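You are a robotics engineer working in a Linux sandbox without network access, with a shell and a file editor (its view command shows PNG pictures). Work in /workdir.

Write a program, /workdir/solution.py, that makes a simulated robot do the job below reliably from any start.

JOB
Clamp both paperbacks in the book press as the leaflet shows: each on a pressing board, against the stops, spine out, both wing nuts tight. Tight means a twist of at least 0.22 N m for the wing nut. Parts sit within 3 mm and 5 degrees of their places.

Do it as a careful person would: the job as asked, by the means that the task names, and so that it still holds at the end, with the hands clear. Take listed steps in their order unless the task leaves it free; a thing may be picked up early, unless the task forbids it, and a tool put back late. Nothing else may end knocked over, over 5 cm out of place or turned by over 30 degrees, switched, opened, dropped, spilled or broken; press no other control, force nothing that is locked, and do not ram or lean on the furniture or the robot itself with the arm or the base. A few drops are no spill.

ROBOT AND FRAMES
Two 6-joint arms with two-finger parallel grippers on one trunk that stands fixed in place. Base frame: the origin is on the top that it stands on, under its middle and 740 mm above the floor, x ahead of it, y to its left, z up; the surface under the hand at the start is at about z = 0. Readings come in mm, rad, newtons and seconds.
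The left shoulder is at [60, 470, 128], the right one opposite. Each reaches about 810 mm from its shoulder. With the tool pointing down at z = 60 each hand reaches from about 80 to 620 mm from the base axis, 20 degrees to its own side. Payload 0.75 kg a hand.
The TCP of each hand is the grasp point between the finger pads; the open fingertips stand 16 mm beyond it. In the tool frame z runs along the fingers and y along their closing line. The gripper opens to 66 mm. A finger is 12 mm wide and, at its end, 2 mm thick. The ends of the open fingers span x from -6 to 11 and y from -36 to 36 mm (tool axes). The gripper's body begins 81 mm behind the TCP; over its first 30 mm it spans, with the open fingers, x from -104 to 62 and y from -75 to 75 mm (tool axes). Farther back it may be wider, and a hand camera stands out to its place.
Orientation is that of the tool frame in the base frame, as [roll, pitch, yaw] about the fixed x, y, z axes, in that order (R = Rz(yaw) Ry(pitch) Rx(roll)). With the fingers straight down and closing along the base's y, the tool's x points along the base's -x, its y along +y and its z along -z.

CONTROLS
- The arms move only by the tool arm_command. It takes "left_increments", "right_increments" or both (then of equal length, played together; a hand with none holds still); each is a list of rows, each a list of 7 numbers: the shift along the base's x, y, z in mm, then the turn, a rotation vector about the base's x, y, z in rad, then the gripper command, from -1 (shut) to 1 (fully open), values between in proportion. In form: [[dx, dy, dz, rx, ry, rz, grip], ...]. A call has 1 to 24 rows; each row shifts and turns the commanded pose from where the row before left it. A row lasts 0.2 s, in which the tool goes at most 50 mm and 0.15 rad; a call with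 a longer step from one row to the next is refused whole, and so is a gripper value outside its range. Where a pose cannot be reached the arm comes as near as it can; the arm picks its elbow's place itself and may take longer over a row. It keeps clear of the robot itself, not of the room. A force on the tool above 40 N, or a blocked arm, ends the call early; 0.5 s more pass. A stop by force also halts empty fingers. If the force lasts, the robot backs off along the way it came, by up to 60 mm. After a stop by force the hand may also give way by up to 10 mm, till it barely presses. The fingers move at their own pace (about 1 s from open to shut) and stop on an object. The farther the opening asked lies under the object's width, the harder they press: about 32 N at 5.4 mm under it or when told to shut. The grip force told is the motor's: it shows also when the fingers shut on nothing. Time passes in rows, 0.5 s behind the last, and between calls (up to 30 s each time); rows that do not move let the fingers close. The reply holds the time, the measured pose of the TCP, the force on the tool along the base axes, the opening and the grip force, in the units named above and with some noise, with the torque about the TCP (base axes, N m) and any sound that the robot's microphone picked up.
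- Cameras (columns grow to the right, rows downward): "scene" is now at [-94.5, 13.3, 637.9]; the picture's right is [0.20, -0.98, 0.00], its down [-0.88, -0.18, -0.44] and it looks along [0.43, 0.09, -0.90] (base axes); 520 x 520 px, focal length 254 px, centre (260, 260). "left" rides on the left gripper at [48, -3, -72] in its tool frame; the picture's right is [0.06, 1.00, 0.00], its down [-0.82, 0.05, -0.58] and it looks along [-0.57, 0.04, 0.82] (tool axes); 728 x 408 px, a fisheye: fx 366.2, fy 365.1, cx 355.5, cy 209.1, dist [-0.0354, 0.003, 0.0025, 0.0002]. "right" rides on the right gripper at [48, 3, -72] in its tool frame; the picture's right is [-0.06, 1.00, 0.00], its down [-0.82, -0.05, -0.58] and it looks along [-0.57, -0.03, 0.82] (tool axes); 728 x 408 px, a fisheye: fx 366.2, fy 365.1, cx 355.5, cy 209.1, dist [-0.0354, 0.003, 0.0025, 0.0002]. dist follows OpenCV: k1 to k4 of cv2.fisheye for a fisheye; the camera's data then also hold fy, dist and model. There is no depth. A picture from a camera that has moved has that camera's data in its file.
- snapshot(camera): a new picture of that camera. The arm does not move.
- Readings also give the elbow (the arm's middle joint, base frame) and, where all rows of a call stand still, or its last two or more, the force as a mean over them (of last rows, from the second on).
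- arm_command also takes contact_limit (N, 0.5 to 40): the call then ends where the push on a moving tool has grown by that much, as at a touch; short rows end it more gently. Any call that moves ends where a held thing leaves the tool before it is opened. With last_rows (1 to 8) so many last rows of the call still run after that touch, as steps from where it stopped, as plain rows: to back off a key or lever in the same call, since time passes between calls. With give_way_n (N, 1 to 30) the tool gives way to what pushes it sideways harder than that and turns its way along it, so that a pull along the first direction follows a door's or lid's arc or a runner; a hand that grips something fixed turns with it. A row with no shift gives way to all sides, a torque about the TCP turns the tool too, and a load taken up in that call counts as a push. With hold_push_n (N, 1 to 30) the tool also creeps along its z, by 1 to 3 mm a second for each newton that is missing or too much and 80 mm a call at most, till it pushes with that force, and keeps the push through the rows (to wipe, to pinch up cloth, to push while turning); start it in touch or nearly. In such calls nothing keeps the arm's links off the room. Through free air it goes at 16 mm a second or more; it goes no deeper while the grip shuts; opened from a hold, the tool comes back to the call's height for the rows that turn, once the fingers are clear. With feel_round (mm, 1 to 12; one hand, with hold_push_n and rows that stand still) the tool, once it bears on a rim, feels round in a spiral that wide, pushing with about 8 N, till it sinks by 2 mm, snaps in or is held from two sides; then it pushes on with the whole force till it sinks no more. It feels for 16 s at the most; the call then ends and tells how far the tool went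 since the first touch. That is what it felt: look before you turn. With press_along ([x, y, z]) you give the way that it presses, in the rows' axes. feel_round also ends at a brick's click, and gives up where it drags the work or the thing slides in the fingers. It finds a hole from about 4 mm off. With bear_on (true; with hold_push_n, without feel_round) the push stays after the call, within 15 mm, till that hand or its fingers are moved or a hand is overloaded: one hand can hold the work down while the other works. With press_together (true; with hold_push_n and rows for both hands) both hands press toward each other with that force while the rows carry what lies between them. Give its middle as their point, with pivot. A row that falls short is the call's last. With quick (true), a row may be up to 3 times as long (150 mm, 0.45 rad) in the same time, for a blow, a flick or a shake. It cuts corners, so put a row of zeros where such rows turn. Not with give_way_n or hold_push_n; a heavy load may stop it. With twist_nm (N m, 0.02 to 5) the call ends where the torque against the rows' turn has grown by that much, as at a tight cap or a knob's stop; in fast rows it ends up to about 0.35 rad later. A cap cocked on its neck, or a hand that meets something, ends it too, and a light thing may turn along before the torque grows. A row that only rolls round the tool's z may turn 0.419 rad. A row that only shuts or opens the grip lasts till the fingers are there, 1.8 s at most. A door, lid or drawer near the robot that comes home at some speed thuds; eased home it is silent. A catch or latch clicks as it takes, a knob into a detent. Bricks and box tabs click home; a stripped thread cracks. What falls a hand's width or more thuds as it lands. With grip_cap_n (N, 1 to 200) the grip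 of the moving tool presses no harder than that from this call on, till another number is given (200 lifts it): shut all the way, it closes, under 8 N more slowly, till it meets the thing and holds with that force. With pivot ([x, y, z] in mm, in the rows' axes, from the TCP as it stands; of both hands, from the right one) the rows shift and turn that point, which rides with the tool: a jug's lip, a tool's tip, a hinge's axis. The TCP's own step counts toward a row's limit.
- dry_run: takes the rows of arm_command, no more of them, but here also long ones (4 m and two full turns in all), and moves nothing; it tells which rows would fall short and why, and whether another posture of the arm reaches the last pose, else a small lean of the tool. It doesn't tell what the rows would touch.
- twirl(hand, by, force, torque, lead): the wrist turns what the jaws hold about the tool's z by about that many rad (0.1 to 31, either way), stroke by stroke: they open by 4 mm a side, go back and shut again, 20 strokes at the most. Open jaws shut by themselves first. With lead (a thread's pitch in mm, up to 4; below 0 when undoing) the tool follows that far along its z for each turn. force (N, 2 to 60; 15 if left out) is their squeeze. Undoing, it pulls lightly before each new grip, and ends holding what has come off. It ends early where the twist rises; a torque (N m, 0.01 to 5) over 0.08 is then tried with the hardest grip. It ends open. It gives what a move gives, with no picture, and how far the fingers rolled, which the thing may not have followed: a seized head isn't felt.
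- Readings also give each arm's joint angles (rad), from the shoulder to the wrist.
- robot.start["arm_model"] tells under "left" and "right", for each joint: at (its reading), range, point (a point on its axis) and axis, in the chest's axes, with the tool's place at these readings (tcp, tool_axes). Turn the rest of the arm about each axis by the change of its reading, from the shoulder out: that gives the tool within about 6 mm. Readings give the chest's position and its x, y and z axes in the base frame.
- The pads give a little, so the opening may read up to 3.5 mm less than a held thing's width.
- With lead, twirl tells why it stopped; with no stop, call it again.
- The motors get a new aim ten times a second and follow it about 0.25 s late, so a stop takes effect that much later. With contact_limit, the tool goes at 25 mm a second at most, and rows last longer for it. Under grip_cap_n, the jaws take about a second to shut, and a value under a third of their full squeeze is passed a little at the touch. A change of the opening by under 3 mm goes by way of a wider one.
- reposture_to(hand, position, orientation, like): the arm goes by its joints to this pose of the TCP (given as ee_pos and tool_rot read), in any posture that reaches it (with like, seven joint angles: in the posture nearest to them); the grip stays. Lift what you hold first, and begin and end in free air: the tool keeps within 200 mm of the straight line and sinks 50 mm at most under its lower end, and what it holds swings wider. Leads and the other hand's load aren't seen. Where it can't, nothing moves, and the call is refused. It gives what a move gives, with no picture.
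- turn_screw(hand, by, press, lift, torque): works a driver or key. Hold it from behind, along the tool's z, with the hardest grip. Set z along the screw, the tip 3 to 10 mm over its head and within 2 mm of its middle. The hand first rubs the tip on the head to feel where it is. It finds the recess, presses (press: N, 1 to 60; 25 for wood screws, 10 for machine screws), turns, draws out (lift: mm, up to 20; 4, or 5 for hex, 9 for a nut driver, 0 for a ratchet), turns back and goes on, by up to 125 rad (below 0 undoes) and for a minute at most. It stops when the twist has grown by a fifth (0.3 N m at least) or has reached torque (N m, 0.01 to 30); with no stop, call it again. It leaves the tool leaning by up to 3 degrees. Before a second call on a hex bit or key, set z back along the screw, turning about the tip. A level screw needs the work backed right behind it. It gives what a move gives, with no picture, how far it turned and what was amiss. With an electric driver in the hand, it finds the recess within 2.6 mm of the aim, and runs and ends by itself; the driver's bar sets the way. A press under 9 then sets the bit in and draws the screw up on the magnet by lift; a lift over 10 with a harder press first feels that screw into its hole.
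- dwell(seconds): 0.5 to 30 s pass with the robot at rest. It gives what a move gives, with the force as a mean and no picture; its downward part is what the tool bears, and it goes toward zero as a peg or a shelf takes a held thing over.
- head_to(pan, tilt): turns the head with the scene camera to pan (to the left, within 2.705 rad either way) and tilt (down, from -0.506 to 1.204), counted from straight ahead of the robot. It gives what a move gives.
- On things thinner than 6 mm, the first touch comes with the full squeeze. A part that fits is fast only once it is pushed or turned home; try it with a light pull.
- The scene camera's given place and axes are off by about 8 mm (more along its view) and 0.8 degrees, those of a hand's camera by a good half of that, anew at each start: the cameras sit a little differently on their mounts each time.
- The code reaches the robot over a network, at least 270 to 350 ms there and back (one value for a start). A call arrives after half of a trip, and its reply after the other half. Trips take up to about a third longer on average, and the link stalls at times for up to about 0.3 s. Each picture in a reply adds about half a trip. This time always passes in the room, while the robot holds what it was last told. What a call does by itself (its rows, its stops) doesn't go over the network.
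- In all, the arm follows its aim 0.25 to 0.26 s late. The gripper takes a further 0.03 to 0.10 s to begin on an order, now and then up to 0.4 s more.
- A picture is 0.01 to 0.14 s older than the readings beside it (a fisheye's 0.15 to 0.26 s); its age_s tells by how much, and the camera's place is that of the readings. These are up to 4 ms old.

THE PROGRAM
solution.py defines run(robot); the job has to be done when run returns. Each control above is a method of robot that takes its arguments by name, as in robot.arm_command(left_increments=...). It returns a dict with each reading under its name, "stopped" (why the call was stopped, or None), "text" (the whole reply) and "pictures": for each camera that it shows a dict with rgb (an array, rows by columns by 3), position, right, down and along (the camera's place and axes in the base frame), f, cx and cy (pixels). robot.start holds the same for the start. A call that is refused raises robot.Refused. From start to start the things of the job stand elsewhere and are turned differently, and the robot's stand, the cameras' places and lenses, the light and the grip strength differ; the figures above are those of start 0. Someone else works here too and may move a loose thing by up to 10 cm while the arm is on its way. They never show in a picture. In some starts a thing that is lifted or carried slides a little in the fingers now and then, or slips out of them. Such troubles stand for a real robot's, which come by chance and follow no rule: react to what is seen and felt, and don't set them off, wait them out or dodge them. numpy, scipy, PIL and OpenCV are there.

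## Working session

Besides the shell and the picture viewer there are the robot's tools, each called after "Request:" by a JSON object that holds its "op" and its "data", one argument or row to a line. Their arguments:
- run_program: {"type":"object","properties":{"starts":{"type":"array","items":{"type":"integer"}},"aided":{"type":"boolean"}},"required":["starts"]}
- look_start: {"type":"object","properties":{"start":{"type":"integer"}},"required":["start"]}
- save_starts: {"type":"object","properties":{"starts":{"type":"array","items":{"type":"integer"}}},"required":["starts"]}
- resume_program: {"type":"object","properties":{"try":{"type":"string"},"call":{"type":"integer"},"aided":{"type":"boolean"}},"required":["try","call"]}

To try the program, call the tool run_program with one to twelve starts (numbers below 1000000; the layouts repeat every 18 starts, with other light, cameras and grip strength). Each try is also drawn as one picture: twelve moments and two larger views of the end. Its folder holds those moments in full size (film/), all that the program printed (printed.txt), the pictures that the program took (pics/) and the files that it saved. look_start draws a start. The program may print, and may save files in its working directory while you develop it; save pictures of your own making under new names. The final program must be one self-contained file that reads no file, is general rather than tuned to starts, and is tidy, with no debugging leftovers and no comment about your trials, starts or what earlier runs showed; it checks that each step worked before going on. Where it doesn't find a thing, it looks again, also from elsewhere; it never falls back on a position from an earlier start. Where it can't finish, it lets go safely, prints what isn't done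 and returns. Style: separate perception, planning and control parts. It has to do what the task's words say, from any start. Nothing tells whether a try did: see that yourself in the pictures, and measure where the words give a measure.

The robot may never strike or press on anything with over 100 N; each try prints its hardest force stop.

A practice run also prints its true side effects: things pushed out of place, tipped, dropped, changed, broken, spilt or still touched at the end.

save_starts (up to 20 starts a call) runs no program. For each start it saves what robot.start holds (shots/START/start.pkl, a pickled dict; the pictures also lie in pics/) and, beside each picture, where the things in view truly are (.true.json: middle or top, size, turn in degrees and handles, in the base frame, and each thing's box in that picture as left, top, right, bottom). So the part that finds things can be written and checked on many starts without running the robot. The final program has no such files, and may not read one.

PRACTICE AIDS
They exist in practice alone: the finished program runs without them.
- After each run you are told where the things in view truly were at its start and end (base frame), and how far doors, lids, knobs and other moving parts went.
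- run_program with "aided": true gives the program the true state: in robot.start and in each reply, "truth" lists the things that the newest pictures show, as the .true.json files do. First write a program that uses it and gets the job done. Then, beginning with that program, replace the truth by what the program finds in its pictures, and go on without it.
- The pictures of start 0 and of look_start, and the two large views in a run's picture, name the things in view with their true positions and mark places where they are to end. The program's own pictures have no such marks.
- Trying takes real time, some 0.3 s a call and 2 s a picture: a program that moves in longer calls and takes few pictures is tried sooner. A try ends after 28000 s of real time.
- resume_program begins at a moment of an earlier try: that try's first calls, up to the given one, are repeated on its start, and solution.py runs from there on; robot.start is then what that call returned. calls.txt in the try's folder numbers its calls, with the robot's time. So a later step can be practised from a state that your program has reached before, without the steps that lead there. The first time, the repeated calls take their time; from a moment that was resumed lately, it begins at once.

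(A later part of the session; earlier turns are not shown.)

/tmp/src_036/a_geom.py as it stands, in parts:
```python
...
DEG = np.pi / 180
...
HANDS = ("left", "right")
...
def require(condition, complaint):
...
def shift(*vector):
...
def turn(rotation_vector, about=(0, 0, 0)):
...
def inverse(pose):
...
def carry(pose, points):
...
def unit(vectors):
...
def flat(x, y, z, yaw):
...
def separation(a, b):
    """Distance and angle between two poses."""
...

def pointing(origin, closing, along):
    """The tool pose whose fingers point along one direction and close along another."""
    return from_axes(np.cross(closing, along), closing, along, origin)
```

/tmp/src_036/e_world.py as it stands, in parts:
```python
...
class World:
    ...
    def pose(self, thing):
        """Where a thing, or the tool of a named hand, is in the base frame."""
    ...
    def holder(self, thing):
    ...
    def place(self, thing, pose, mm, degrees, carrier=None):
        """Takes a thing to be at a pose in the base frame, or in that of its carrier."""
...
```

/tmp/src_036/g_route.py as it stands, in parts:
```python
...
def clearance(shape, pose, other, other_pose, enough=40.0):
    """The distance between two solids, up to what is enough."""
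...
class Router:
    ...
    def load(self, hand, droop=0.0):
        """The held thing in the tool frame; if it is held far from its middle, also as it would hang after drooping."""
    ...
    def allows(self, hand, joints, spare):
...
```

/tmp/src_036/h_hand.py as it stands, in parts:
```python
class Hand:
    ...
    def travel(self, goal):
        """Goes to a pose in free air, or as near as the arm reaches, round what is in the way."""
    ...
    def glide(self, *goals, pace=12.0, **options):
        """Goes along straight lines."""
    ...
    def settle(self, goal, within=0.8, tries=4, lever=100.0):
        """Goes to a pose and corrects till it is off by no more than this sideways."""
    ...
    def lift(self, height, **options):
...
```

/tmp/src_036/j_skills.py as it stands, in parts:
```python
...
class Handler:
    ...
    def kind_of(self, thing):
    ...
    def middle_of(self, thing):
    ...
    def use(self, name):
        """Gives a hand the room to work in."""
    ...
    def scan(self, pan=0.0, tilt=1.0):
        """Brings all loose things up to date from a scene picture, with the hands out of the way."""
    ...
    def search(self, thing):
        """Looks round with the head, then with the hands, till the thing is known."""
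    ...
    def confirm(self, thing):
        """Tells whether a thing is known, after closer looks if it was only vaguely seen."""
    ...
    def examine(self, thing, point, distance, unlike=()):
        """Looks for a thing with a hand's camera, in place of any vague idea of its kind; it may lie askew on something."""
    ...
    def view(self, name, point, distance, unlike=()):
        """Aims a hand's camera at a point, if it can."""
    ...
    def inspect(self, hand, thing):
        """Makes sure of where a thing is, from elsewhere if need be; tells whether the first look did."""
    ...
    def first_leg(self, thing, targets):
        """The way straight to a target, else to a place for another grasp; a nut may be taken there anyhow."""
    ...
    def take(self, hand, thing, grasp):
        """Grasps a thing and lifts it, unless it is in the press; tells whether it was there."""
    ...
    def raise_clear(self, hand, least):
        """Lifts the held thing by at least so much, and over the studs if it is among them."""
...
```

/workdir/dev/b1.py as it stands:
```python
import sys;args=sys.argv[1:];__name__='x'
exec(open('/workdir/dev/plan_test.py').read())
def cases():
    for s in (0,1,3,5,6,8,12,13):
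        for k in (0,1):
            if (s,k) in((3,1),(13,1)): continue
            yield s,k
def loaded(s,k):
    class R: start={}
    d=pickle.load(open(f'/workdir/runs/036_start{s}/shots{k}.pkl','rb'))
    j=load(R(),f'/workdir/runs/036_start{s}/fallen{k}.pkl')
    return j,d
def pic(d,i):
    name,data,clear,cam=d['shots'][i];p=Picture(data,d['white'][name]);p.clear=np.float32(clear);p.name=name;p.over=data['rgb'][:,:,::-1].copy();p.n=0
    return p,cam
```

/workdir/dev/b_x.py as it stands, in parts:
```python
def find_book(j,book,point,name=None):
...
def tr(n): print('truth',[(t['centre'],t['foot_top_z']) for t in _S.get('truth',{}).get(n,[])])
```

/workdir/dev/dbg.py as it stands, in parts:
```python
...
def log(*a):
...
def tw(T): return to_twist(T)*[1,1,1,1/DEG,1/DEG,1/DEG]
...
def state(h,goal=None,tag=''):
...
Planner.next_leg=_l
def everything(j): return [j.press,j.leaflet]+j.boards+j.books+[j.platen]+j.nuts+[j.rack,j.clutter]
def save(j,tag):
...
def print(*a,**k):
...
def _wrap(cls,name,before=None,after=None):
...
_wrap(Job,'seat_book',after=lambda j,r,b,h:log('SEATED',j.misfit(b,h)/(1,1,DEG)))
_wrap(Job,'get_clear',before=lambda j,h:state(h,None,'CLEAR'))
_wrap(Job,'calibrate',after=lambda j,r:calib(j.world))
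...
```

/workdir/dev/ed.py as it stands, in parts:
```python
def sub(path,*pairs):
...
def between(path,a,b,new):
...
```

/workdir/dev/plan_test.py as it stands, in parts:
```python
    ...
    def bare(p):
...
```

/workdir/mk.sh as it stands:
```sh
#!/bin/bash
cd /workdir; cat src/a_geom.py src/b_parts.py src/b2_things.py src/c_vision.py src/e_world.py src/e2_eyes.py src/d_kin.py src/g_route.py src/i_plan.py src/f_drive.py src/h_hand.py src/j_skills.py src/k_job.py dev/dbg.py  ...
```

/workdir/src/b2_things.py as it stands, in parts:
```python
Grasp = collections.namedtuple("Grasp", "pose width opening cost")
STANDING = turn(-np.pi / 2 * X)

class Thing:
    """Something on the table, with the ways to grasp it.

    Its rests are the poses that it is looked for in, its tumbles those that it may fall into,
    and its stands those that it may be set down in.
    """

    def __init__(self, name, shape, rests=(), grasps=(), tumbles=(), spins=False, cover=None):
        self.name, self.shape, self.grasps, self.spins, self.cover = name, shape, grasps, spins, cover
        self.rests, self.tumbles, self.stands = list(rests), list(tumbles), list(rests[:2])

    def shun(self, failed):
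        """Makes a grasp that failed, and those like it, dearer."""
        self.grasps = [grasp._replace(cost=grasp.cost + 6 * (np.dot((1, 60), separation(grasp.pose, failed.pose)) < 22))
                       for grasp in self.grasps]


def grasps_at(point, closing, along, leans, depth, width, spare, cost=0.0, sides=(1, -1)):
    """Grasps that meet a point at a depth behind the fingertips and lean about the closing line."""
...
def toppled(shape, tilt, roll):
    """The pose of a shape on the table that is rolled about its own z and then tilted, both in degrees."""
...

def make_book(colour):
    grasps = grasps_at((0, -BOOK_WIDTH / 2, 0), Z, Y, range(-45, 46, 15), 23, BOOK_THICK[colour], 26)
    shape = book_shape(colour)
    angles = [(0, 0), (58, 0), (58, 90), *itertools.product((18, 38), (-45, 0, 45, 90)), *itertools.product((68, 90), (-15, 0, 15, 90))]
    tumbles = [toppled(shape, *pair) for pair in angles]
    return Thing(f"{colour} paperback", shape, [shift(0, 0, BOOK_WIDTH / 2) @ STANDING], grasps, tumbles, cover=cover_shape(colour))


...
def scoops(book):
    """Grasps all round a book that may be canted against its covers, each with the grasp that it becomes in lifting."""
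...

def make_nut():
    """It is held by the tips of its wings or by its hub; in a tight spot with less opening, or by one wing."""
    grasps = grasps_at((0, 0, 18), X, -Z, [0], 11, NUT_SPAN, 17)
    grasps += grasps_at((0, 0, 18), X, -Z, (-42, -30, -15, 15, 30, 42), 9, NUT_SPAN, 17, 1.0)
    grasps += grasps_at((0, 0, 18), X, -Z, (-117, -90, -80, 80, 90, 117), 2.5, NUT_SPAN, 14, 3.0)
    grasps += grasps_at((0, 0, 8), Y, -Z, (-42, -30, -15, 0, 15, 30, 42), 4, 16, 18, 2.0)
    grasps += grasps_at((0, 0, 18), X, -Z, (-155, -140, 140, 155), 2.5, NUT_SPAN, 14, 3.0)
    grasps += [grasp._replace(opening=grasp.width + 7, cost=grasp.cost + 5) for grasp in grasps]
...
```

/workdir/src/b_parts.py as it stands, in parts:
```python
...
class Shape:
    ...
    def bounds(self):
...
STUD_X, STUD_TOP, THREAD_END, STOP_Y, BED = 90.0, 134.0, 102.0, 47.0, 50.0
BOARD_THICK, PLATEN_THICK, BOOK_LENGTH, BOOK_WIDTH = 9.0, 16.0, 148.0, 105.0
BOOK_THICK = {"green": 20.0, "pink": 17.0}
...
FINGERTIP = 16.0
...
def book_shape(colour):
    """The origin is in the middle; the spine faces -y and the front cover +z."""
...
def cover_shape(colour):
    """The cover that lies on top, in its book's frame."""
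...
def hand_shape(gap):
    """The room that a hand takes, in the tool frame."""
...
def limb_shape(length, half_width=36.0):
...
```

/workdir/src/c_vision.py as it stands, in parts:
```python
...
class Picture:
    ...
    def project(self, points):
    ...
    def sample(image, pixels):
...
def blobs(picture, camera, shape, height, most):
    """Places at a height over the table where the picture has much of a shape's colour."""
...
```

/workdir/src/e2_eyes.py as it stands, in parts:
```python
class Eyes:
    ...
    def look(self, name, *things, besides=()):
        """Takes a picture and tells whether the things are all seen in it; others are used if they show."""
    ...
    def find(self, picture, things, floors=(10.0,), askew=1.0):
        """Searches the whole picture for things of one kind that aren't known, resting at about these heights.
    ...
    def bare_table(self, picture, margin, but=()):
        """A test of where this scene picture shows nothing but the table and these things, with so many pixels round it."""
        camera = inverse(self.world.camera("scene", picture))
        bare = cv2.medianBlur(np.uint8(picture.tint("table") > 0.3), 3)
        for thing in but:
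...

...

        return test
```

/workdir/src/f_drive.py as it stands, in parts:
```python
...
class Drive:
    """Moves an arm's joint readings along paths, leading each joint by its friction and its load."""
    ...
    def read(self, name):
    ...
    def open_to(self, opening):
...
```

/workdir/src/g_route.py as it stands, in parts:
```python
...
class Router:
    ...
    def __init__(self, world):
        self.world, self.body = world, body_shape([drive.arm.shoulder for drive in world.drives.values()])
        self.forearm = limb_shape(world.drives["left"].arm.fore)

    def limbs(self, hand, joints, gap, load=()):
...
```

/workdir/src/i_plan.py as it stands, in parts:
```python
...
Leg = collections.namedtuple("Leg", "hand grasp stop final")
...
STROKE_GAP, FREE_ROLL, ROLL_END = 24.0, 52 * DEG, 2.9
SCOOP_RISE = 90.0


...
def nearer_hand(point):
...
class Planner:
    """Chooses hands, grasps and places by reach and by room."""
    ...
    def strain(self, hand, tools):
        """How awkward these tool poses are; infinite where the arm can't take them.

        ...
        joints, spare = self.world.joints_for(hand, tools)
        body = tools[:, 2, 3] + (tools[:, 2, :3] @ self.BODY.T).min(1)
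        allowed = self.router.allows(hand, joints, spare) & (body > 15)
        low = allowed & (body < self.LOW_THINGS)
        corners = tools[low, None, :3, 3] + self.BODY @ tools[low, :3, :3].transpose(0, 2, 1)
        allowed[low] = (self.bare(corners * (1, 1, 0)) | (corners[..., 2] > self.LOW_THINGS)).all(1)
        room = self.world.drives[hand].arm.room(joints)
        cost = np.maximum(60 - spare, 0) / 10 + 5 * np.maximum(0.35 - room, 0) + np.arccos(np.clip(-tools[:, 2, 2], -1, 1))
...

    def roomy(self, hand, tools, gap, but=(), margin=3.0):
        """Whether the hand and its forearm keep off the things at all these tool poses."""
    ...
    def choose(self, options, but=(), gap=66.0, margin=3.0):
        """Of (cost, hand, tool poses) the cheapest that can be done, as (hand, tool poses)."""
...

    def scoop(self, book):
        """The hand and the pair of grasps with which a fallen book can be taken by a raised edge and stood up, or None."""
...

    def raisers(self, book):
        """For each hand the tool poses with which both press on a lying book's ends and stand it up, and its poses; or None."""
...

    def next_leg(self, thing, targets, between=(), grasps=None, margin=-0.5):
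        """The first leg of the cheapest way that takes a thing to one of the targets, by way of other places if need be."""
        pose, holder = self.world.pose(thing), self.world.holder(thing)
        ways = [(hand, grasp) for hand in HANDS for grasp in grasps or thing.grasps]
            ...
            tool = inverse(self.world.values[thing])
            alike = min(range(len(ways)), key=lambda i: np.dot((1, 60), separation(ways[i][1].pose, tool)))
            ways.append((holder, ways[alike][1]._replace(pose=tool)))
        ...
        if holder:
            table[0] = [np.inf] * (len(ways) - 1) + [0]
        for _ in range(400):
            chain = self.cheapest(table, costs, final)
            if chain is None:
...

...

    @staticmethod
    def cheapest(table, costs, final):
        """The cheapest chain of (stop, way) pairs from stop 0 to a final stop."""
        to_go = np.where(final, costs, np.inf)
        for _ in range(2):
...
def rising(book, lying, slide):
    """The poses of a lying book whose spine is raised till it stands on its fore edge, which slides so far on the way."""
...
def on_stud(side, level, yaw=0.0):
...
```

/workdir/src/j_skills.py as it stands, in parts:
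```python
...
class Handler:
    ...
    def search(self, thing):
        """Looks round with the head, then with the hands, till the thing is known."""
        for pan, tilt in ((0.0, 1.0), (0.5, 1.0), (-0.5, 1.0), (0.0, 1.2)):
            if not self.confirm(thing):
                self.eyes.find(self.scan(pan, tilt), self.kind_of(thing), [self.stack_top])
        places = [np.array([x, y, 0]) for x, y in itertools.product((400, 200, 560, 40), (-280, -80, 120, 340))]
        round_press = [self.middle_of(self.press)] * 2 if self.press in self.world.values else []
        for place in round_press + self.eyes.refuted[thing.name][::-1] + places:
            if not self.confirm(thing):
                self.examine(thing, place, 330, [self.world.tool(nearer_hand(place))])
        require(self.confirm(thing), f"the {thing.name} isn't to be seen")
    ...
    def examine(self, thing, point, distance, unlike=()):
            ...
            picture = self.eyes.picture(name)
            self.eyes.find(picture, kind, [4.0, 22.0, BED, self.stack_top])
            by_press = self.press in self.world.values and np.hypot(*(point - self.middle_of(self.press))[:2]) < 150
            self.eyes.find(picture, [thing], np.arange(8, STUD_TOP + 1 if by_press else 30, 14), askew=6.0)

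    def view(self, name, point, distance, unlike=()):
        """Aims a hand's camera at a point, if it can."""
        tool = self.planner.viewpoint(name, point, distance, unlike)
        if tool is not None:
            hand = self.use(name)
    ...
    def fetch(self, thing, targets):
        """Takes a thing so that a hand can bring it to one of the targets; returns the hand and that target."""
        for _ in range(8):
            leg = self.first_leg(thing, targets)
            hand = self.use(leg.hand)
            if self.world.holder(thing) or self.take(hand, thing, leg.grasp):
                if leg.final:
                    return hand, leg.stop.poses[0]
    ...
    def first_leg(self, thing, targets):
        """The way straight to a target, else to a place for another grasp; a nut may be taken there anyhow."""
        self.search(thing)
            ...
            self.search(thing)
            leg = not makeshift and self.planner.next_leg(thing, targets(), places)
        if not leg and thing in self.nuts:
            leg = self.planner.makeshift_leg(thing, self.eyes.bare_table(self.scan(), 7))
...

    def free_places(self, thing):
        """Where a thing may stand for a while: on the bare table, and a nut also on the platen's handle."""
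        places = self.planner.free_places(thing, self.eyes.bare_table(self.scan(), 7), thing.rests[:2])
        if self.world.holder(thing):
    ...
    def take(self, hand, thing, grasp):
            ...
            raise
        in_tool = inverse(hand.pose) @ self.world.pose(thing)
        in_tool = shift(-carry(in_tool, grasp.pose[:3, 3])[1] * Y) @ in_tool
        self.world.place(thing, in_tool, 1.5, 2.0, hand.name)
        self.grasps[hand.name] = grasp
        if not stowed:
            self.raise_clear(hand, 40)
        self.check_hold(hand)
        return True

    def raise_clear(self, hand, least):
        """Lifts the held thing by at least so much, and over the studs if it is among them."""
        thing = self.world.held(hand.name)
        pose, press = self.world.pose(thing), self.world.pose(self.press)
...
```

```bash
cd /workdir && cp /tmp/src_036/f_drive.py src/ && python - <<'E'
import sys;sys.path.insert(0,'dev')
from ed import *
between('src/i_plan.py','    def raisers(','    def next_leg(','')
between('src/i_plan.py','def rising(','def on_stud(','')
E
cat > /tmp/x.py <<'E'
def run(robot):
  try:
    j=load(robot,'/workdir/runs/036_start12/fallen0.pkl');book=j.books[0];w=j.world
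    find_book(j,book,np.array([118,165,10.]));hand=j.hands['left'];tr(book.name)
    for push,d in ((5,(-40,20,0)),(10,(-40,20,0)),(16,(-40,20,0))):
        c=w.pose(book)[:3,3];T=pointing(np.array([c[0],c[1],20+16.]),Y,-Z)
        hand.travel(shift(40*Z)@T);j.eyes.look('left',book);c=w.pose(book)[:3,3];T=pointing(np.array([c[0],c[1],20+16.]),Y,-Z)
        hand.settle(shift(4*Z)@T,1.5,2);hand.glide(T,pace=2.,touching=True,push=-push*Z);state(hand,T,'on')
        hand.glide(shift(*d)@T,pace=6.,touching=True,push=-push*Z);state(hand,shift(*d)@T,'dragged')
        w.place(book,shift(*d)@w.pose(book),(25,25,1),(1,1,8));hand.lift(50);print(push,j.eyes.look('left',book));tr(book.name)
  except Exception: print(traceback.format_exc()[-900:])
E
./mk.sh dev/b_x.py /tmp/x.py; cat > /tmp/t5.py <<'E'
exec(open('/workdir/dev/b1.py').read())
for s in (0,1,3,5,6,8,12,13):
    j,d=loaded(s,0);p,cam=pic(d,0);bare=j.eyes.bare_table(p,0)
    xs=np.arange(0,-400,-2);_print(s,[int(xs[bare(np.outer(xs,X)+y*Y)].min(initial=0)) for y in(-300,-240,-180,-120,120,180,240,300)],j.world.drives['left'].arm.shoulder)
E
python /tmp/t5.py
```

```text
0 [-120, -122, -122, -122, -182, -128, -126, -126] [ 60.1 470.  128. ]
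1 [-268, -268, -268, -268, -266, -266, -266, -264] [ 60.  470.1 128. ]
3 [-304, -304, -302, -302, -298, -296, -294, -294] [ 59.9 470.  128. ]
5 [-284, -284, -284, -284, -284, -284, -286, -286] [ 60.  470.  127.9]
6 [-292, -292, -292, -292, -294, -294, -294, -294] [ 60.  470.1 127.9]
8 [-288, -288, -288, -288, -290, -290, -290, -290] [ 60.  469.9 127.9]
12 [-210, -208, -206, -80, -184, -190, -184, -182] [ 60. 470. 128.]
13 [-302, -302, -302, -302, -304, -304, -304, -304] [ 60.  469.9 127.8]
```

Request:
{"op": "resume_program", "data": {
  "try": "036_start12",
  "call": 116,
  "aided": true
}}

```text
start 12: the program ran to its end; ended at 344 s after 28 calls; force stops 0; side effects: none; picture: runs/040_start12/film.png
truly, at the start (base frame, mm): press base middle [326.0, 95.0, 67.0], turned -175.0 degrees; pressing board middle [232.0, 408.0, 27.0], turned -94.0 degrees; green paperback middle [401.0, -68.0, 61.0], turned -90.0 degrees; pressing board middle [349.0, 399.0, 27.0], turned -94.0 degrees; pink paperback middle [402.0, -123.0, 61.0], turned -90.0 degrees; press platen middle [137.0, -147.0, 21.0], turned -77.0 degrees; wing nut middle [379.0, -242.0, 20.0], turned -114.0 degrees; wing nut middle [479.0, -245.0, 20.0], turned -146.0 degrees; press parts holder middle [347.0, -153.0, 15.0], turned -90.0 degrees; book press leaflet middle [608.0, 183.0, 133.0], turned -89.0 degrees; board rest middle [290.0, 403.0, 11.0], turned -94.0 degrees
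truly, at the end (base frame, mm): press base middle [326.0, 95.0, 67.0], turned -175.0 degrees; pressing board middle [327.0, 96.0, 55.0], turned -174.0 degrees; green paperback middle [41.0, 177.0, 10.0], turned 2.0 degrees; pressing board middle [349.0, 399.0, 27.0], turned -94.0 degrees; pink paperback middle [401.0, -123.0, 61.0], turned -90.0 degrees; press platen middle [137.0, -147.0, 21.0], turned -77.0 degrees; wing nut middle [379.0, -243.0, 20.0], turned -114.0 degrees; wing nut middle [479.0, -245.0, 20.0], turned -146.0 degrees; board rest middle [290.0, 403.0, 11.0], turned -94.0 degrees
truth [([108.0, 148.0, 10.0], [0.0, 20.0])]
5 True
truth [([95.0, 152.0, 10.0], [0.0, 20.0])]
10 True
truth [([76.0, 159.0, 10.0], [0.0, 20.0])]
16 True
truth [([41.0, 177.0, 10.0], [0.0, 20.0])]
```

```bash
cd /workdir && grep -v PRINT runs/040_start12/log.txt | cut -c1-200 | tail -14
```

```text
[  0] right joint diff [ 3.  0.  0. -4. -1.  5.]
[120]  see left green paperback OK (125 0.98 0.70) chi 0 d [-0.   0.1 -0.1  0.   0.1  0. ] at [108.5 146.1   7.2] yaw -123.5 up [-1.1 -0.3 57.3] 
[122]  see left green paperback OK (60 0.88 0.72) chi 4 d [ 0.6 -0.3  2.3 -0.4 -0.3 -0.2] at [108.3 145.6   8.7] yaw -123.7 up [-0.7 -0.1 57.3] 
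[125] on left at [107.5 146.9  34.9] err [-0.8  1.3 -1.1] [0.2 0.2 0.2] F [ 0.7 -2.6  5.8] T [ 0.36  0.08 -0.02] gap 65.4 0.0
[126] dragged left at [ 68.1 167.   34.4] err [-0.2  1.5 -1.6] [0.3 0.1 0.1] F [  1.9 -10.   -1.9] T [ 0.08  0.04 -0.04] gap 65.4 0.1
[128]  see left green paperback OK (86 0.95 0.54) chi 2 d [-2.3 31.1 -0.  -0.4 -0.2 -2.7] at [ 95.4 150.4   8.8] yaw -126.4 up [-0.4 -0.1 57.3] 
[130]  see left green paperback OK (61 0.87 0.72) chi 0 d [ 0.1 -0.  -0.1  0.   0.1  0.1] at [ 95.4 150.3   8.8] yaw -126.3 up [-0.4 -0.2 57.3] 
[133] on left at [ 95.1 152.8  35.2] err [-0.2  2.5 -0.8] [ 0.2 -0.   0.4] F [ 1.3 -5.8 12.6] T [0.73 0.17 0.09] gap 65.4 0.0
[134] dragged left at [ 55.3 172.4  34.9] err [-0.   2.1 -1.1] [ 0.6 -0.1  0.6] F [ -1.  -14.2  -2.3] T [ 0.31 -0.12  0.01] gap 65.5 0.6
[136]  see left green paperback OK (84 0.86 0.65) chi 2 d [-2.1 26.4 -0.3 -1.   0.3 -2.2] at [ 77.9 156.4   8.7] yaw -128.5 up [ 0.1 -0.9 57.3] 
[138]  see left green paperback OK (60 0.87 0.71) chi 6 d [-0.  -1.5  0.2 -0.   0.1  0.4] at [ 77.4 156.7   8.8] yaw -128.3 up [ 0.2 -1.  57.3] 
[141] on left at [ 77.6 158.8  34.3] err [ 0.3  2.1 -1.7] [ 0.5 -0.   0.2] F [ 1.5 -2.  19.6] T [0.   0.13 0.04] gap 65.1 0.0
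[142] dragged left at [ 39.6 178.6  35. ] err [ 2.2  1.9 -1. ] [ 0.3 -0.2  0.3] F [  1.2 -13.7   2.8] T [0.19 0.01 0.09] gap 65.3 0.4
[144]  see left green paperback OK (63 0.81 0.62) chi 1 d [-1.3  5.7  0.6 -0.6 -0.4 -0.5] at [ 42.7 174.1   9.1] yaw -128.8 up [ 0.8 -1.  57.3] 
```

```bash
cd /workdir && python - <<'E'
import sys;sys.path.insert(0,'dev')
from ed import *
sub('src/b2_things.py','''Grasp = collections.namedtuple("Grasp", "pose width opening cost")
''','''# A grasp without a width holds a thing only somehow; if it turns the thing in the fingers, it ends as held
Grasp = collections.namedtuple("Grasp", "pose width opening cost held", defaults=[None])
''','''    Its rests are the poses that it is looked for in, its tumbles those that it may fall into,
    and its stands those that it may be set down in.
    """

    def __init__(self, name, shape, rests=(), grasps=(), tumbles=(), spins=False, cover=None):
        self.name, self.shape, self.grasps, self.spins, self.cover = name, shape, grasps, spins, cover
        self.rests, self.tumbles, self.stands = list(rests), list(tumbles), list(rests[:2])
''','''    Its rests are the poses that it is looked for in, its tumbles those that it may fall into,
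    and its stands those that it may be set down in. A book also has a cover, and scoops for when it has fallen.
    """

    def __init__(self, name, shape, rests=(), grasps=(), tumbles=(), spins=False):
        self.name, self.shape, self.grasps, self.spins = name, shape, grasps, spins
        self.rests, self.tumbles, self.stands = list(rests), list(tumbles), list(rests[:2])
        self.cover, self.scoops = None, []
''','''        self.grasps = [grasp._replace(cost=grasp.cost + 6 * (np.dot((1, 60), separation(grasp.pose, failed.pose)) < 22))
                       for grasp in self.grasps]
''','''        self.grasps, self.scoops = ([grasp._replace(cost=grasp.cost + 6 * (unlikeness(grasp.pose, failed.pose) < 22)) for grasp in grasps]
                                    for grasps in (self.grasps, self.scoops))
''')
between('src/b2_things.py','def make_book(','def make_nut(','''def scoops(thickness):
    """Grasps all round a book, also canted against its covers so that the lower finger gets under a low edge."""
    grasps = []
    for quarter, place, cant in itertools.product(range(4), (-0.72, 0, 0.72), np.array([-35, -20, 0, 20, 35]) * DEG):
        length, width = (BOOK_WIDTH, BOOK_LENGTH) if quarter % 2 else (BOOK_LENGTH, BOOK_WIDTH)
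        edge = turn(quarter * np.pi / 2 * Z) @ shift(place * length / 2, -width / 2, 0)
        depth, side = 20 - 10 * abs(cant), np.copysign(0.5, cant)
        span = thickness / np.cos(cant) + depth * abs(np.tan(cant))
        canted = edge @ shift(-side * thickness * Z) @ turn(-cant * X) @ shift(side * span * Z)
        cost = (0, 5, 8, 5)[quarter] + 3 * abs(place) + 4 * abs(cant)
        grasps += [Grasp(canted @ grasp.pose, 0, span + 10, grasp.cost, edge @ grasp.pose)
                   for grasp in grasps_at(0 * Z, Z, Y, range(-44, 45, 22), depth, 0, 0, cost)]
    return grasps


def make_book(colour):
    shape = book_shape(colour)
    grasps = grasps_at((0, -BOOK_WIDTH / 2, 0), Z, Y, range(-45, 46, 15), 23, BOOK_THICK[colour], 26)
    angles = [(0, 0), (58, 0), (58, 90), *itertools.product((18, 38), (-45, 0, 45, 90)), *itertools.product((68, 90), (-15, 0, 15, 90))]
    book = Thing(f"{colour} paperback", shape, [shift(0, 0, BOOK_WIDTH / 2) @ STANDING], grasps, [toppled(shape, *pair) for pair in angles])
    book.cover, book.scoops = cover_shape(colour), scoops(BOOK_THICK[colour])
    return book


def upright(book):
    """A book's poses on its fore edge and on either end."""
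    return book.rests + [shift(0, 0, BOOK_LENGTH / 2) @ turn(end * np.pi / 2 * Y) for end in (-1, 1)]


''')
sub('src/a_geom.py','''def pointing(''','''def unlikeness(a, b):
    return np.dot((1, 60), separation(a, b))


def pointing(''')
sub('src/i_plan.py','np.dot((1, 60), separation(ways[i][1].pose, tool))','unlikeness(ways[i][1].pose, tool)',
'''        body = tools[:, 2, 3] + (tools[:, 2, :3] @ self.BODY.T).min(1)
        allowed = self.router.allows(hand, joints, spare) & (body > 15)
        low = allowed & (body < self.LOW_THINGS)
        corners = tools[low, None, :3, 3] + self.BODY @ tools[low, :3, :3].transpose(0, 2, 1)
        allowed[low] = (self.bare(corners * (1, 1, 0)) | (corners[..., 2] > self.LOW_THINGS)).all(1)
''','''        corners = tools[:, None, :3, 3] + self.BODY @ tools[:, :3, :3].transpose(0, 2, 1)
        heights = self.router.heights(corners)
        body = heights.min(1)
        allowed = self.router.allows(hand, joints, spare) & (body > 15)
        low = allowed & (body < self.LOW_THINGS)
        allowed[low] = (self.bare(corners[low] * (1, 1, 0)) | (heights[low] > self.LOW_THINGS)).all(1)
''','''    def next_leg(self, thing, targets, between=(), grasps=None, margin=-0.5):
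        """The first leg of the cheapest way that takes a thing to one of the targets, by way of other places if need be."""
''','''    def next_leg(self, thing, targets, between=(), grasps=None, margin=-0.5, regrasp=False):
        """The first leg of the cheapest way that takes a thing to one of the targets, by way of other places if need be.

        A held thing may have to be grasped anew before that.
        """
''','''            table[0] = [np.inf] * (len(ways) - 1) + [0]
''','''            table[0] = [np.inf] * (len(ways) - 1) + [0]
            table[final & regrasp, -1] = np.inf
''','''SCOOP_RISE = 90.0
''','''
# A fallen book: how far it is lifted to hang free, and how far its middle stays from the table's edge
SCOOP_RISE, EDGE_MARGIN, DRAG_GAP = 90.0, 24.0, 30.0
''')
between('src/i_plan.py','    def scoop(','    def next_leg(','''    def scoop(self, book, pose):
        """A leg with no stop that takes a book at this pose by a free edge, such that it can be stood up; or None."""
        grasps = [grasp for grasp in book.scoops if min((stand @ grasp.held)[2, 2] for stand in upright(book)) < -0.6]
        moves = ((0, 0), (0, 24), (0, 45), (SCOOP_RISE, 0))
        tools = np.array([[shift(rise * Z) @ pose @ grasp.pose @ shift(-back * Z) for rise, back in moves] for grasp in grasps])
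        options = [(cost + grasp.cost / 2, hand, grasp, poses) for hand in HANDS
                   for cost, grasp, poses in zip(self.strain(hand, tools).max(1), grasps, tools) if np.isfinite(cost)]
        for margin, (_, hand, grasp, poses) in itertools.product((3.0, 0.5), sorted(options, key=lambda option: option[0])):
            fingers = carry(poses[0], hand_shape(round(grasp.opening)).hull)
            if self.router.heights(fingers).min() > margin and self.roomy(hand, poses, grasp.opening, [book], margin):
                return Leg(hand, grasp, None, False)
        return None

    def slide(self, book, bare, edge):
        """The corners of the shortest free way on which a lying book slides out to where it can be scooped at the table's edge."""
        pose, obstacles = self.world.pose(book), self.router.obstacles([book])
        start = pose[:3, 3] * (1, 1, 0)

        def room(place):
            there = shift(place - start) @ pose
            footprint = carry(there, book.shape.hull) * (1, 1, 0)
            blocked = ~bare(footprint) & (footprint[:, 0] > edge + 20)
            return min(10, *(clearance(book.shape, there, *obstacle) for obstacle in obstacles)) - 100 * blocked.mean()

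        ends = [np.array([edge + EDGE_MARGIN, side * y, 0]) for side in (-1, 1) for y in range(130, 301, 30)]
        ways = [np.array([start, (start[0] + ahead, end[1], 0), end]) for end in ends for ahead in (-120, -60, 0, 50)]
        for way in sorted(ways, key=lambda way: np.linalg.norm(np.diff(way, axis=0), axis=1).sum()):
            places = np.linspace(way[:-1], way[1:], 16).reshape(-1, 3)
            free = all(room(place) > min(room(start) - 2, 6) for place in places) and places[:, 0].min() >= min(start[0], way[-1, 0])
            if free and self.scoop(book, shift(way[-1] - start) @ pose):
                return way[1:]
        return None

    def dragger(self, book, way):
        """The hand and its pose with which the fingertips can press on a lying book and drag it this far."""
        point = self.world.pose(book)[:3, 3] + (12, 0, book.shape.bounds[1, 2])
        options = []
        for hand, heading, lean in itertools.product(HANDS, np.arange(0, 360, 30) * DEG, (0, 20 * DEG)):
            tool = shift(point) @ turn(heading * Z) @ turn(lean * Y) @ pointing(0 * Z, Y, -Z) @ shift(-FINGERTIP * Z)
            tools = [tool, shift(way) @ tool, shift(way + 50 * Z) @ tool]
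            options.append((unlikeness(tool, self.world.tool(hand)) / 100 + 5 * lean, hand, tools))
        hand, tools = self.choose(options, [book], DRAG_GAP)
        return hand, hand and tools[0]

''')
sub('src/g_route.py','''        self.forearm = limb_shape(world.drives["left"].arm.fore)
''','''        self.forearm, self.table_edge = limb_shape(world.drives["left"].arm.fore), -np.inf

    def heights(self, points):
        """How far points are over the table, or beyond its near edge."""
        return np.maximum(points[..., 2], 2 * (self.table_edge - points[..., 0]))
''','''    @staticmethod
    def room(solids, obstacles, floor=0.0):
        heights = [carry(pose, shape.hull)[:, 2].min() - floor for shape, pose in solids]
''','''    def room(self, solids, obstacles, floor=0.0):
        heights = [self.heights(carry(pose, shape.hull)).min() - floor for shape, pose in solids]
''')
sub('src/e2_eyes.py','''"""A test of where this scene picture shows''','''"""A test of where this picture shows''','''        camera = inverse(self.world.camera("scene", picture))
        bare =''','''        camera = inverse(self.world.camera(picture.name, picture))
        bare =''','''        return test
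''','''        return test

    def table_edge(self, picture, ys, near=-250.0, within=200.0):
        """How far back the table reaches at these ys, as far as the picture shows its edge about where it is expected."""
        xs, camera = near + np.arange(-within, within), inverse(self.world.camera(picture.name, picture))
        strips = np.array([np.outer(xs, X) + y * Y for y in ys])
        first = self.bare_table(picture, 0)(strips).argmax(1)
        beyond = picture.sample(picture.clear, picture.project(carry(camera, strips[np.arange(len(ys)), first] - 10 * X)))
        edges = xs[first[(first > 0) & (beyond > 0.9)]]
        require(len(edges) > 2, "the table's edge isn't to be seen")
        return np.median(edges)
''')
sub('src/j_skills.py','''        for pan, tilt in ((0.0, 1.0), (0.5, 1.0), (-0.5, 1.0), (0.0, 1.2)):
            if not self.confirm(thing):
                self.eyes.find(self.scan(pan, tilt), self.kind_of(thing), [self.stack_top])
''','''        for pan, tilt in ((0.0, 1.0), (0.5, 1.0), (-0.5, 1.0), (0.0, 1.2)):
            if not self.confirm(thing):
                picture = self.scan(pan, tilt)
                self.eyes.find(picture, self.kind_of(thing), [self.stack_top])
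                for place in blobs(picture, self.world.camera("scene", picture), thing.shape, 30, thing in self.books):
                    if not self.confirm(thing):
                        self.examine(thing, place, 280, [self.world.tool(nearer_hand(place))])
''','''            self.eyes.find(picture, kind, [4.0, 22.0, BED, self.stack_top])
            by_press = self.press in self.world.values and np.hypot(*(point - self.middle_of(self.press))[:2]) < 150
            self.eyes.find(picture, [thing], np.arange(8, STUD_TOP + 1 if by_press else 30, 14), askew=6.0)
''','''            by_press = self.press in self.world.values and np.hypot(*(point - self.middle_of(self.press))[:2]) < 150
            if thing in self.books:
                self.eyes.find(picture, kind, [4.0, 30.0] + [self.stack_top] * int(by_press), askew=6.0)
            else:
                self.eyes.find(picture, kind, [4.0, 22.0, BED, self.stack_top])
                self.eyes.find(picture, [thing], np.arange(8, STUD_TOP + 1 if by_press else 30, 14), askew=6.0)
''','''        for _ in range(8):
            leg = self.first_leg(thing, targets)
            hand = self.use(leg.hand)
            if self.world.holder(thing) or self.take(hand, thing, leg.grasp):
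''','''        for _ in range(10):
            leg = self.first_leg(thing, targets)
            hand = self.use(leg.hand)
            if (self.world.holder(thing) or self.take(hand, thing, leg.grasp)) and leg.stop:
''','''else to a place for another grasp; a nut may be taken there anyhow."""''','''else to a place for another grasp; a nut or a book may be taken there anyhow."""''',
'''            leg = not makeshift and self.planner.next_leg(thing, targets(), places)
''','''            leg = not (makeshift and thing in self.nuts) and self.planner.next_leg(thing, targets(), places, regrasp=bool(makeshift))
        if not leg and thing in self.books and not holder:
            thing.stands = upright(thing)
            leg = self.planner.scoop(thing, self.world.pose(thing)) or self.slide_out(thing)
''','thing.rests[:2])','thing.stands)','''    def free_places(self, thing):''','''    def slide_out(self, book):
        """Slides a book that lies flat on the table out over its near edge; returns the leg that takes it there, or None."""
        pose = self.world.pose(book)
        if abs(pose[2, 2]) < 0.95 or pose[2, 3] > 24:
            return None
        picture = self.scan(0.0, 1.2)
        self.router.table_edge = self.eyes.table_edge(picture, [side * y for side in (-1, 1) for y in range(150, 301, 30)])
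        self.search(book)
        way = self.planner.slide(book, self.eyes.bare_table(picture, 1, [book]), self.router.table_edge)
        if way is None:
            return None
        name, brink = nearer_hand(way[-1]), way[-1] - EDGE_MARGIN * X
        require(self.view(name, brink, 280), "no hand's camera gets to see the table's edge")
        self.router.table_edge = self.eyes.table_edge(self.eyes.picture(name), brink[1] + np.arange(-60, 61, 10), brink[0], 40)
        way[-1, 0] = self.router.table_edge + EDGE_MARGIN
        for goal, within in zip(way, (20.0, 6.0)):
            for _ in range(14):
                left = (goal - self.middle_of(book)) * (1, 1, 0)
                if np.linalg.norm(left) > within:
                    self.drag(book, unit(left) * min(np.linalg.norm(left), 70))
        return self.planner.scoop(book, self.world.pose(book))

    def drag(self, book, way):
        """Presses the fingertips on a lying book and draws it along."""
        name, tool = self.planner.dragger(book, way)
        require(name, f"no hand can slide the {book.name}")
        hand = self.use(name)
        hand.travel(shift(30 * Z) @ tool)
        hand.drive.open_to(DRAG_GAP)
        hand.glide(shift(5 * Z) @ tool)
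        hand.glide(tool, pace=2.0, touching=True, push=-18 * Z)
        hand.glide(shift(way) @ tool, pace=6.0, touching=True, push=-18 * Z)
        self.world.place(book, shift(0.8 * way) @ self.world.pose(book), (20, 20, 2), (2, 2, 8))
        hand.lift(70)
        hand.drive.open_to(Drive.OPEN)
        self.inspect(hand, book)

    def free_places(self, thing):''','''        in_tool = inverse(hand.pose) @ self.world.pose(thing)
        in_tool = shift(-carry(in_tool, grasp.pose[:3, 3])[1] * Y) @ in_tool
        self.world.place(thing, in_tool, 1.5, 2.0, hand.name)
        self.grasps[hand.name] = grasp
        if not stowed:
            self.raise_clear(hand, 40)
''','''        self.grasps[hand.name] = grasp
        if grasp.held is None:
            in_tool = inverse(hand.pose) @ self.world.pose(thing)
            self.world.place(thing, shift(-carry(in_tool, grasp.pose[:3, 3])[1] * Y) @ in_tool, 1.5, 2.0, hand.name)
        else:
            self.world.place(thing, inverse(grasp.held), 7.0, 5.0, hand.name)
        if not stowed:
            self.raise_clear(hand, 40 if grasp.held is None else SCOOP_RISE)
''')
sub('dev/dbg.py',"def everything(j)","""_wrap0=Planner.scoop
def _sc(self,book,pose):
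    r=_wrap0(self,book,pose);log('SCOOP',pose[:3,3],r and (r.hand,tw(r.grasp.pose),'cost %.1f'%r.grasp.cost));return r
Planner.scoop=_sc
def everything(j)""","_wrap(Job,'get_clear',","_wrap(Job,'drag',after=lambda j,r,b,w:log('DRAG',w,j.middle_of(b),'edge',j.router.table_edge))\n_wrap(Planner,'slide',after=lambda j,r,*a:log('SLIDE',r if r is None else r.tolist()))\n_wrap(Job,'get_clear',")
E
./mk.sh; cat > /tmp/t4.py <<'E'
exec(open('/workdir/dev/b1.py').read())
out=pickle.load(open('/tmp/fallen.pkl','rb'))
for (s,k),P in out.items():
    j,d=loaded(s,k);book=j.books[k];w=j.world;t=time.time()
    tr=d['truth'][book.name][0];P=P.copy();P[:3,3]=tr['centre'];w.place(book,P,1,1)
    p,cam=pic(d,0);j.planner.bare=j.eyes.bare_table(p,3)
    r=j.planner.scoop(book,P);t1=time.time();q=None
    if not r and P[2,3]<24:
        j.router.table_edge=e=j.eyes.table_edge(p,[side * y for side in (-1, 1) for y in range(150, 301, 30)])
        q=j.planner.slide(book,j.eyes.bare_table(p,1,[book]),e)
    _print(s,k,P[:3,3],'tilt %.0f'%(np.arccos(abs(P[2,2]))/DEG),'scoop',r and (r[0],r[1].pose[:3,3],'cost %.1f'%r[1].cost,'down %.2f'%(P@r[1].pose)[2,2]),'%.0fs'%(t1-t),'slide',q if q is None else q.tolist(),'%.0fs'%(time.time()-t1),flush=True)
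# feasibility at the edge
j,d=loaded(12,0);book=j.books[0]
for e in (-120,-210,-300):
    j.router.table_edge=e
    for y in (-130,-190,-280):
        _print(e,y,[ (lambda r:r and '%.0f'%r.grasp.cost)(j.planner.scoop(book,flat(e+24,y,10,a*DEG))) for a in range(0,360,45)],flush=True)
E
timeout 500 python /tmp/t4.py
```

```text
0 0 [264. -38.  58.] tilt 90 scoop ('right', array([  1.5, -48.8,   0. ]), 'cost 1.1', 'down -0.95') 0s slide None 0s
0 1 [126. -73.  74.] tilt 90 scoop ('right', array([70., -0.,  0.]), 'cost 5.0', 'down -1.00') 0s slide None 0s
1 0 [198. -43.  34.] tilt 16 scoop ('right', array([ -0.8, -44.3,  -5.1]), 'cost 3.5', 'down -0.68') 0s slide None 0s
Traceback (most recent call last):
  File "/tmp/t4.py", line 9, in <module>
    j.router.table_edge=e=j.eyes.table_edge(p,[side * y for side in (-1, 1) for y in range(150, 301, 30)])
                          ~~~~~~~~~~~~~~~~~^^^^^^^^^^^^^^^^^^^^^^^^^^^^^^^^^^^^^^^^^^^^^^^^^^^^^^^^^^^^^^^
  File "<string>", line 1149, in table_edge
  File "<string>", line 21, in require
x.Trouble: the table's edge isn't to be seen
```

```bash
cd /workdir && wc -l src/*.py && cat mk.sh && ls dev runs | head -100
```

```text
   130 src/a_geom.py
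   104 src/b2_things.py
   245 src/b_parts.py
   371 src/c_vision.py
    72 src/d_kin.py
   161 src/e2_eyes.py
   141 src/e_world.py
   106 src/f_drive.py
   131 src/g_route.py
    79 src/h_hand.py
   304 src/i_plan.py
   322 src/j_skills.py
   409 src/k_job.py
  2575 total
#!/bin/bash
cd /workdir; cat src/a_geom.py src/b_parts.py src/b2_things.py src/c_vision.py src/e_world.py src/e2_eyes.py src/d_kin.py src/g_route.py src/i_plan.py src/f_drive.py src/h_hand.py src/j_skills.py src/k_job.py dev/dbg.py "$@" > solution.py; python -m py_compile solution.py
dev:
b1.py
b_x.py
c1.pkl
c1.py
c2.pkl
c2.py
c3.py
c4.py
c5.pkl
c5.py
c6.py
c7.py
col.py
cover.py
crop.py
dbg.py
drop.py
e1.py
ed.py
f1.py
f2.py
k1.py
k2.py
k3.py
k4.py
k5.py
k6.py
k7.py
kin0.py
l1.py
l2.py
mock.py
mock_extra.py
mont.py
n1.py
n2.py
n3.py
n4.py
n5.py
n6.py
n7.py
p1.py
plan_test.py
q1.py
q2.py
r1.py
rd.py
rematch.py
setup.py
slides.py
v1.py
v2.py
v3.py
v4.py
v5.py
vis0.py
why.py
x1.py
x2.py
x3.py
x4.py
x5.py
x6.py
x7.py
x8.py
x9.py
xlib.py
y1.py
y2.py
y3.py
y4.py
y5.py
y6.py

runs:
002_start1
003_start0
004_start0
005_start0
006_start0
007_start0
007_start1
007_start2
007_start3
008_start0
009_start0
009_start1
010_start0
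010_start1
011_start0
011_start1
011_start2
012_start10
012_start2
012_start3
012_start7
013_start10
014_start10
015_start0
```

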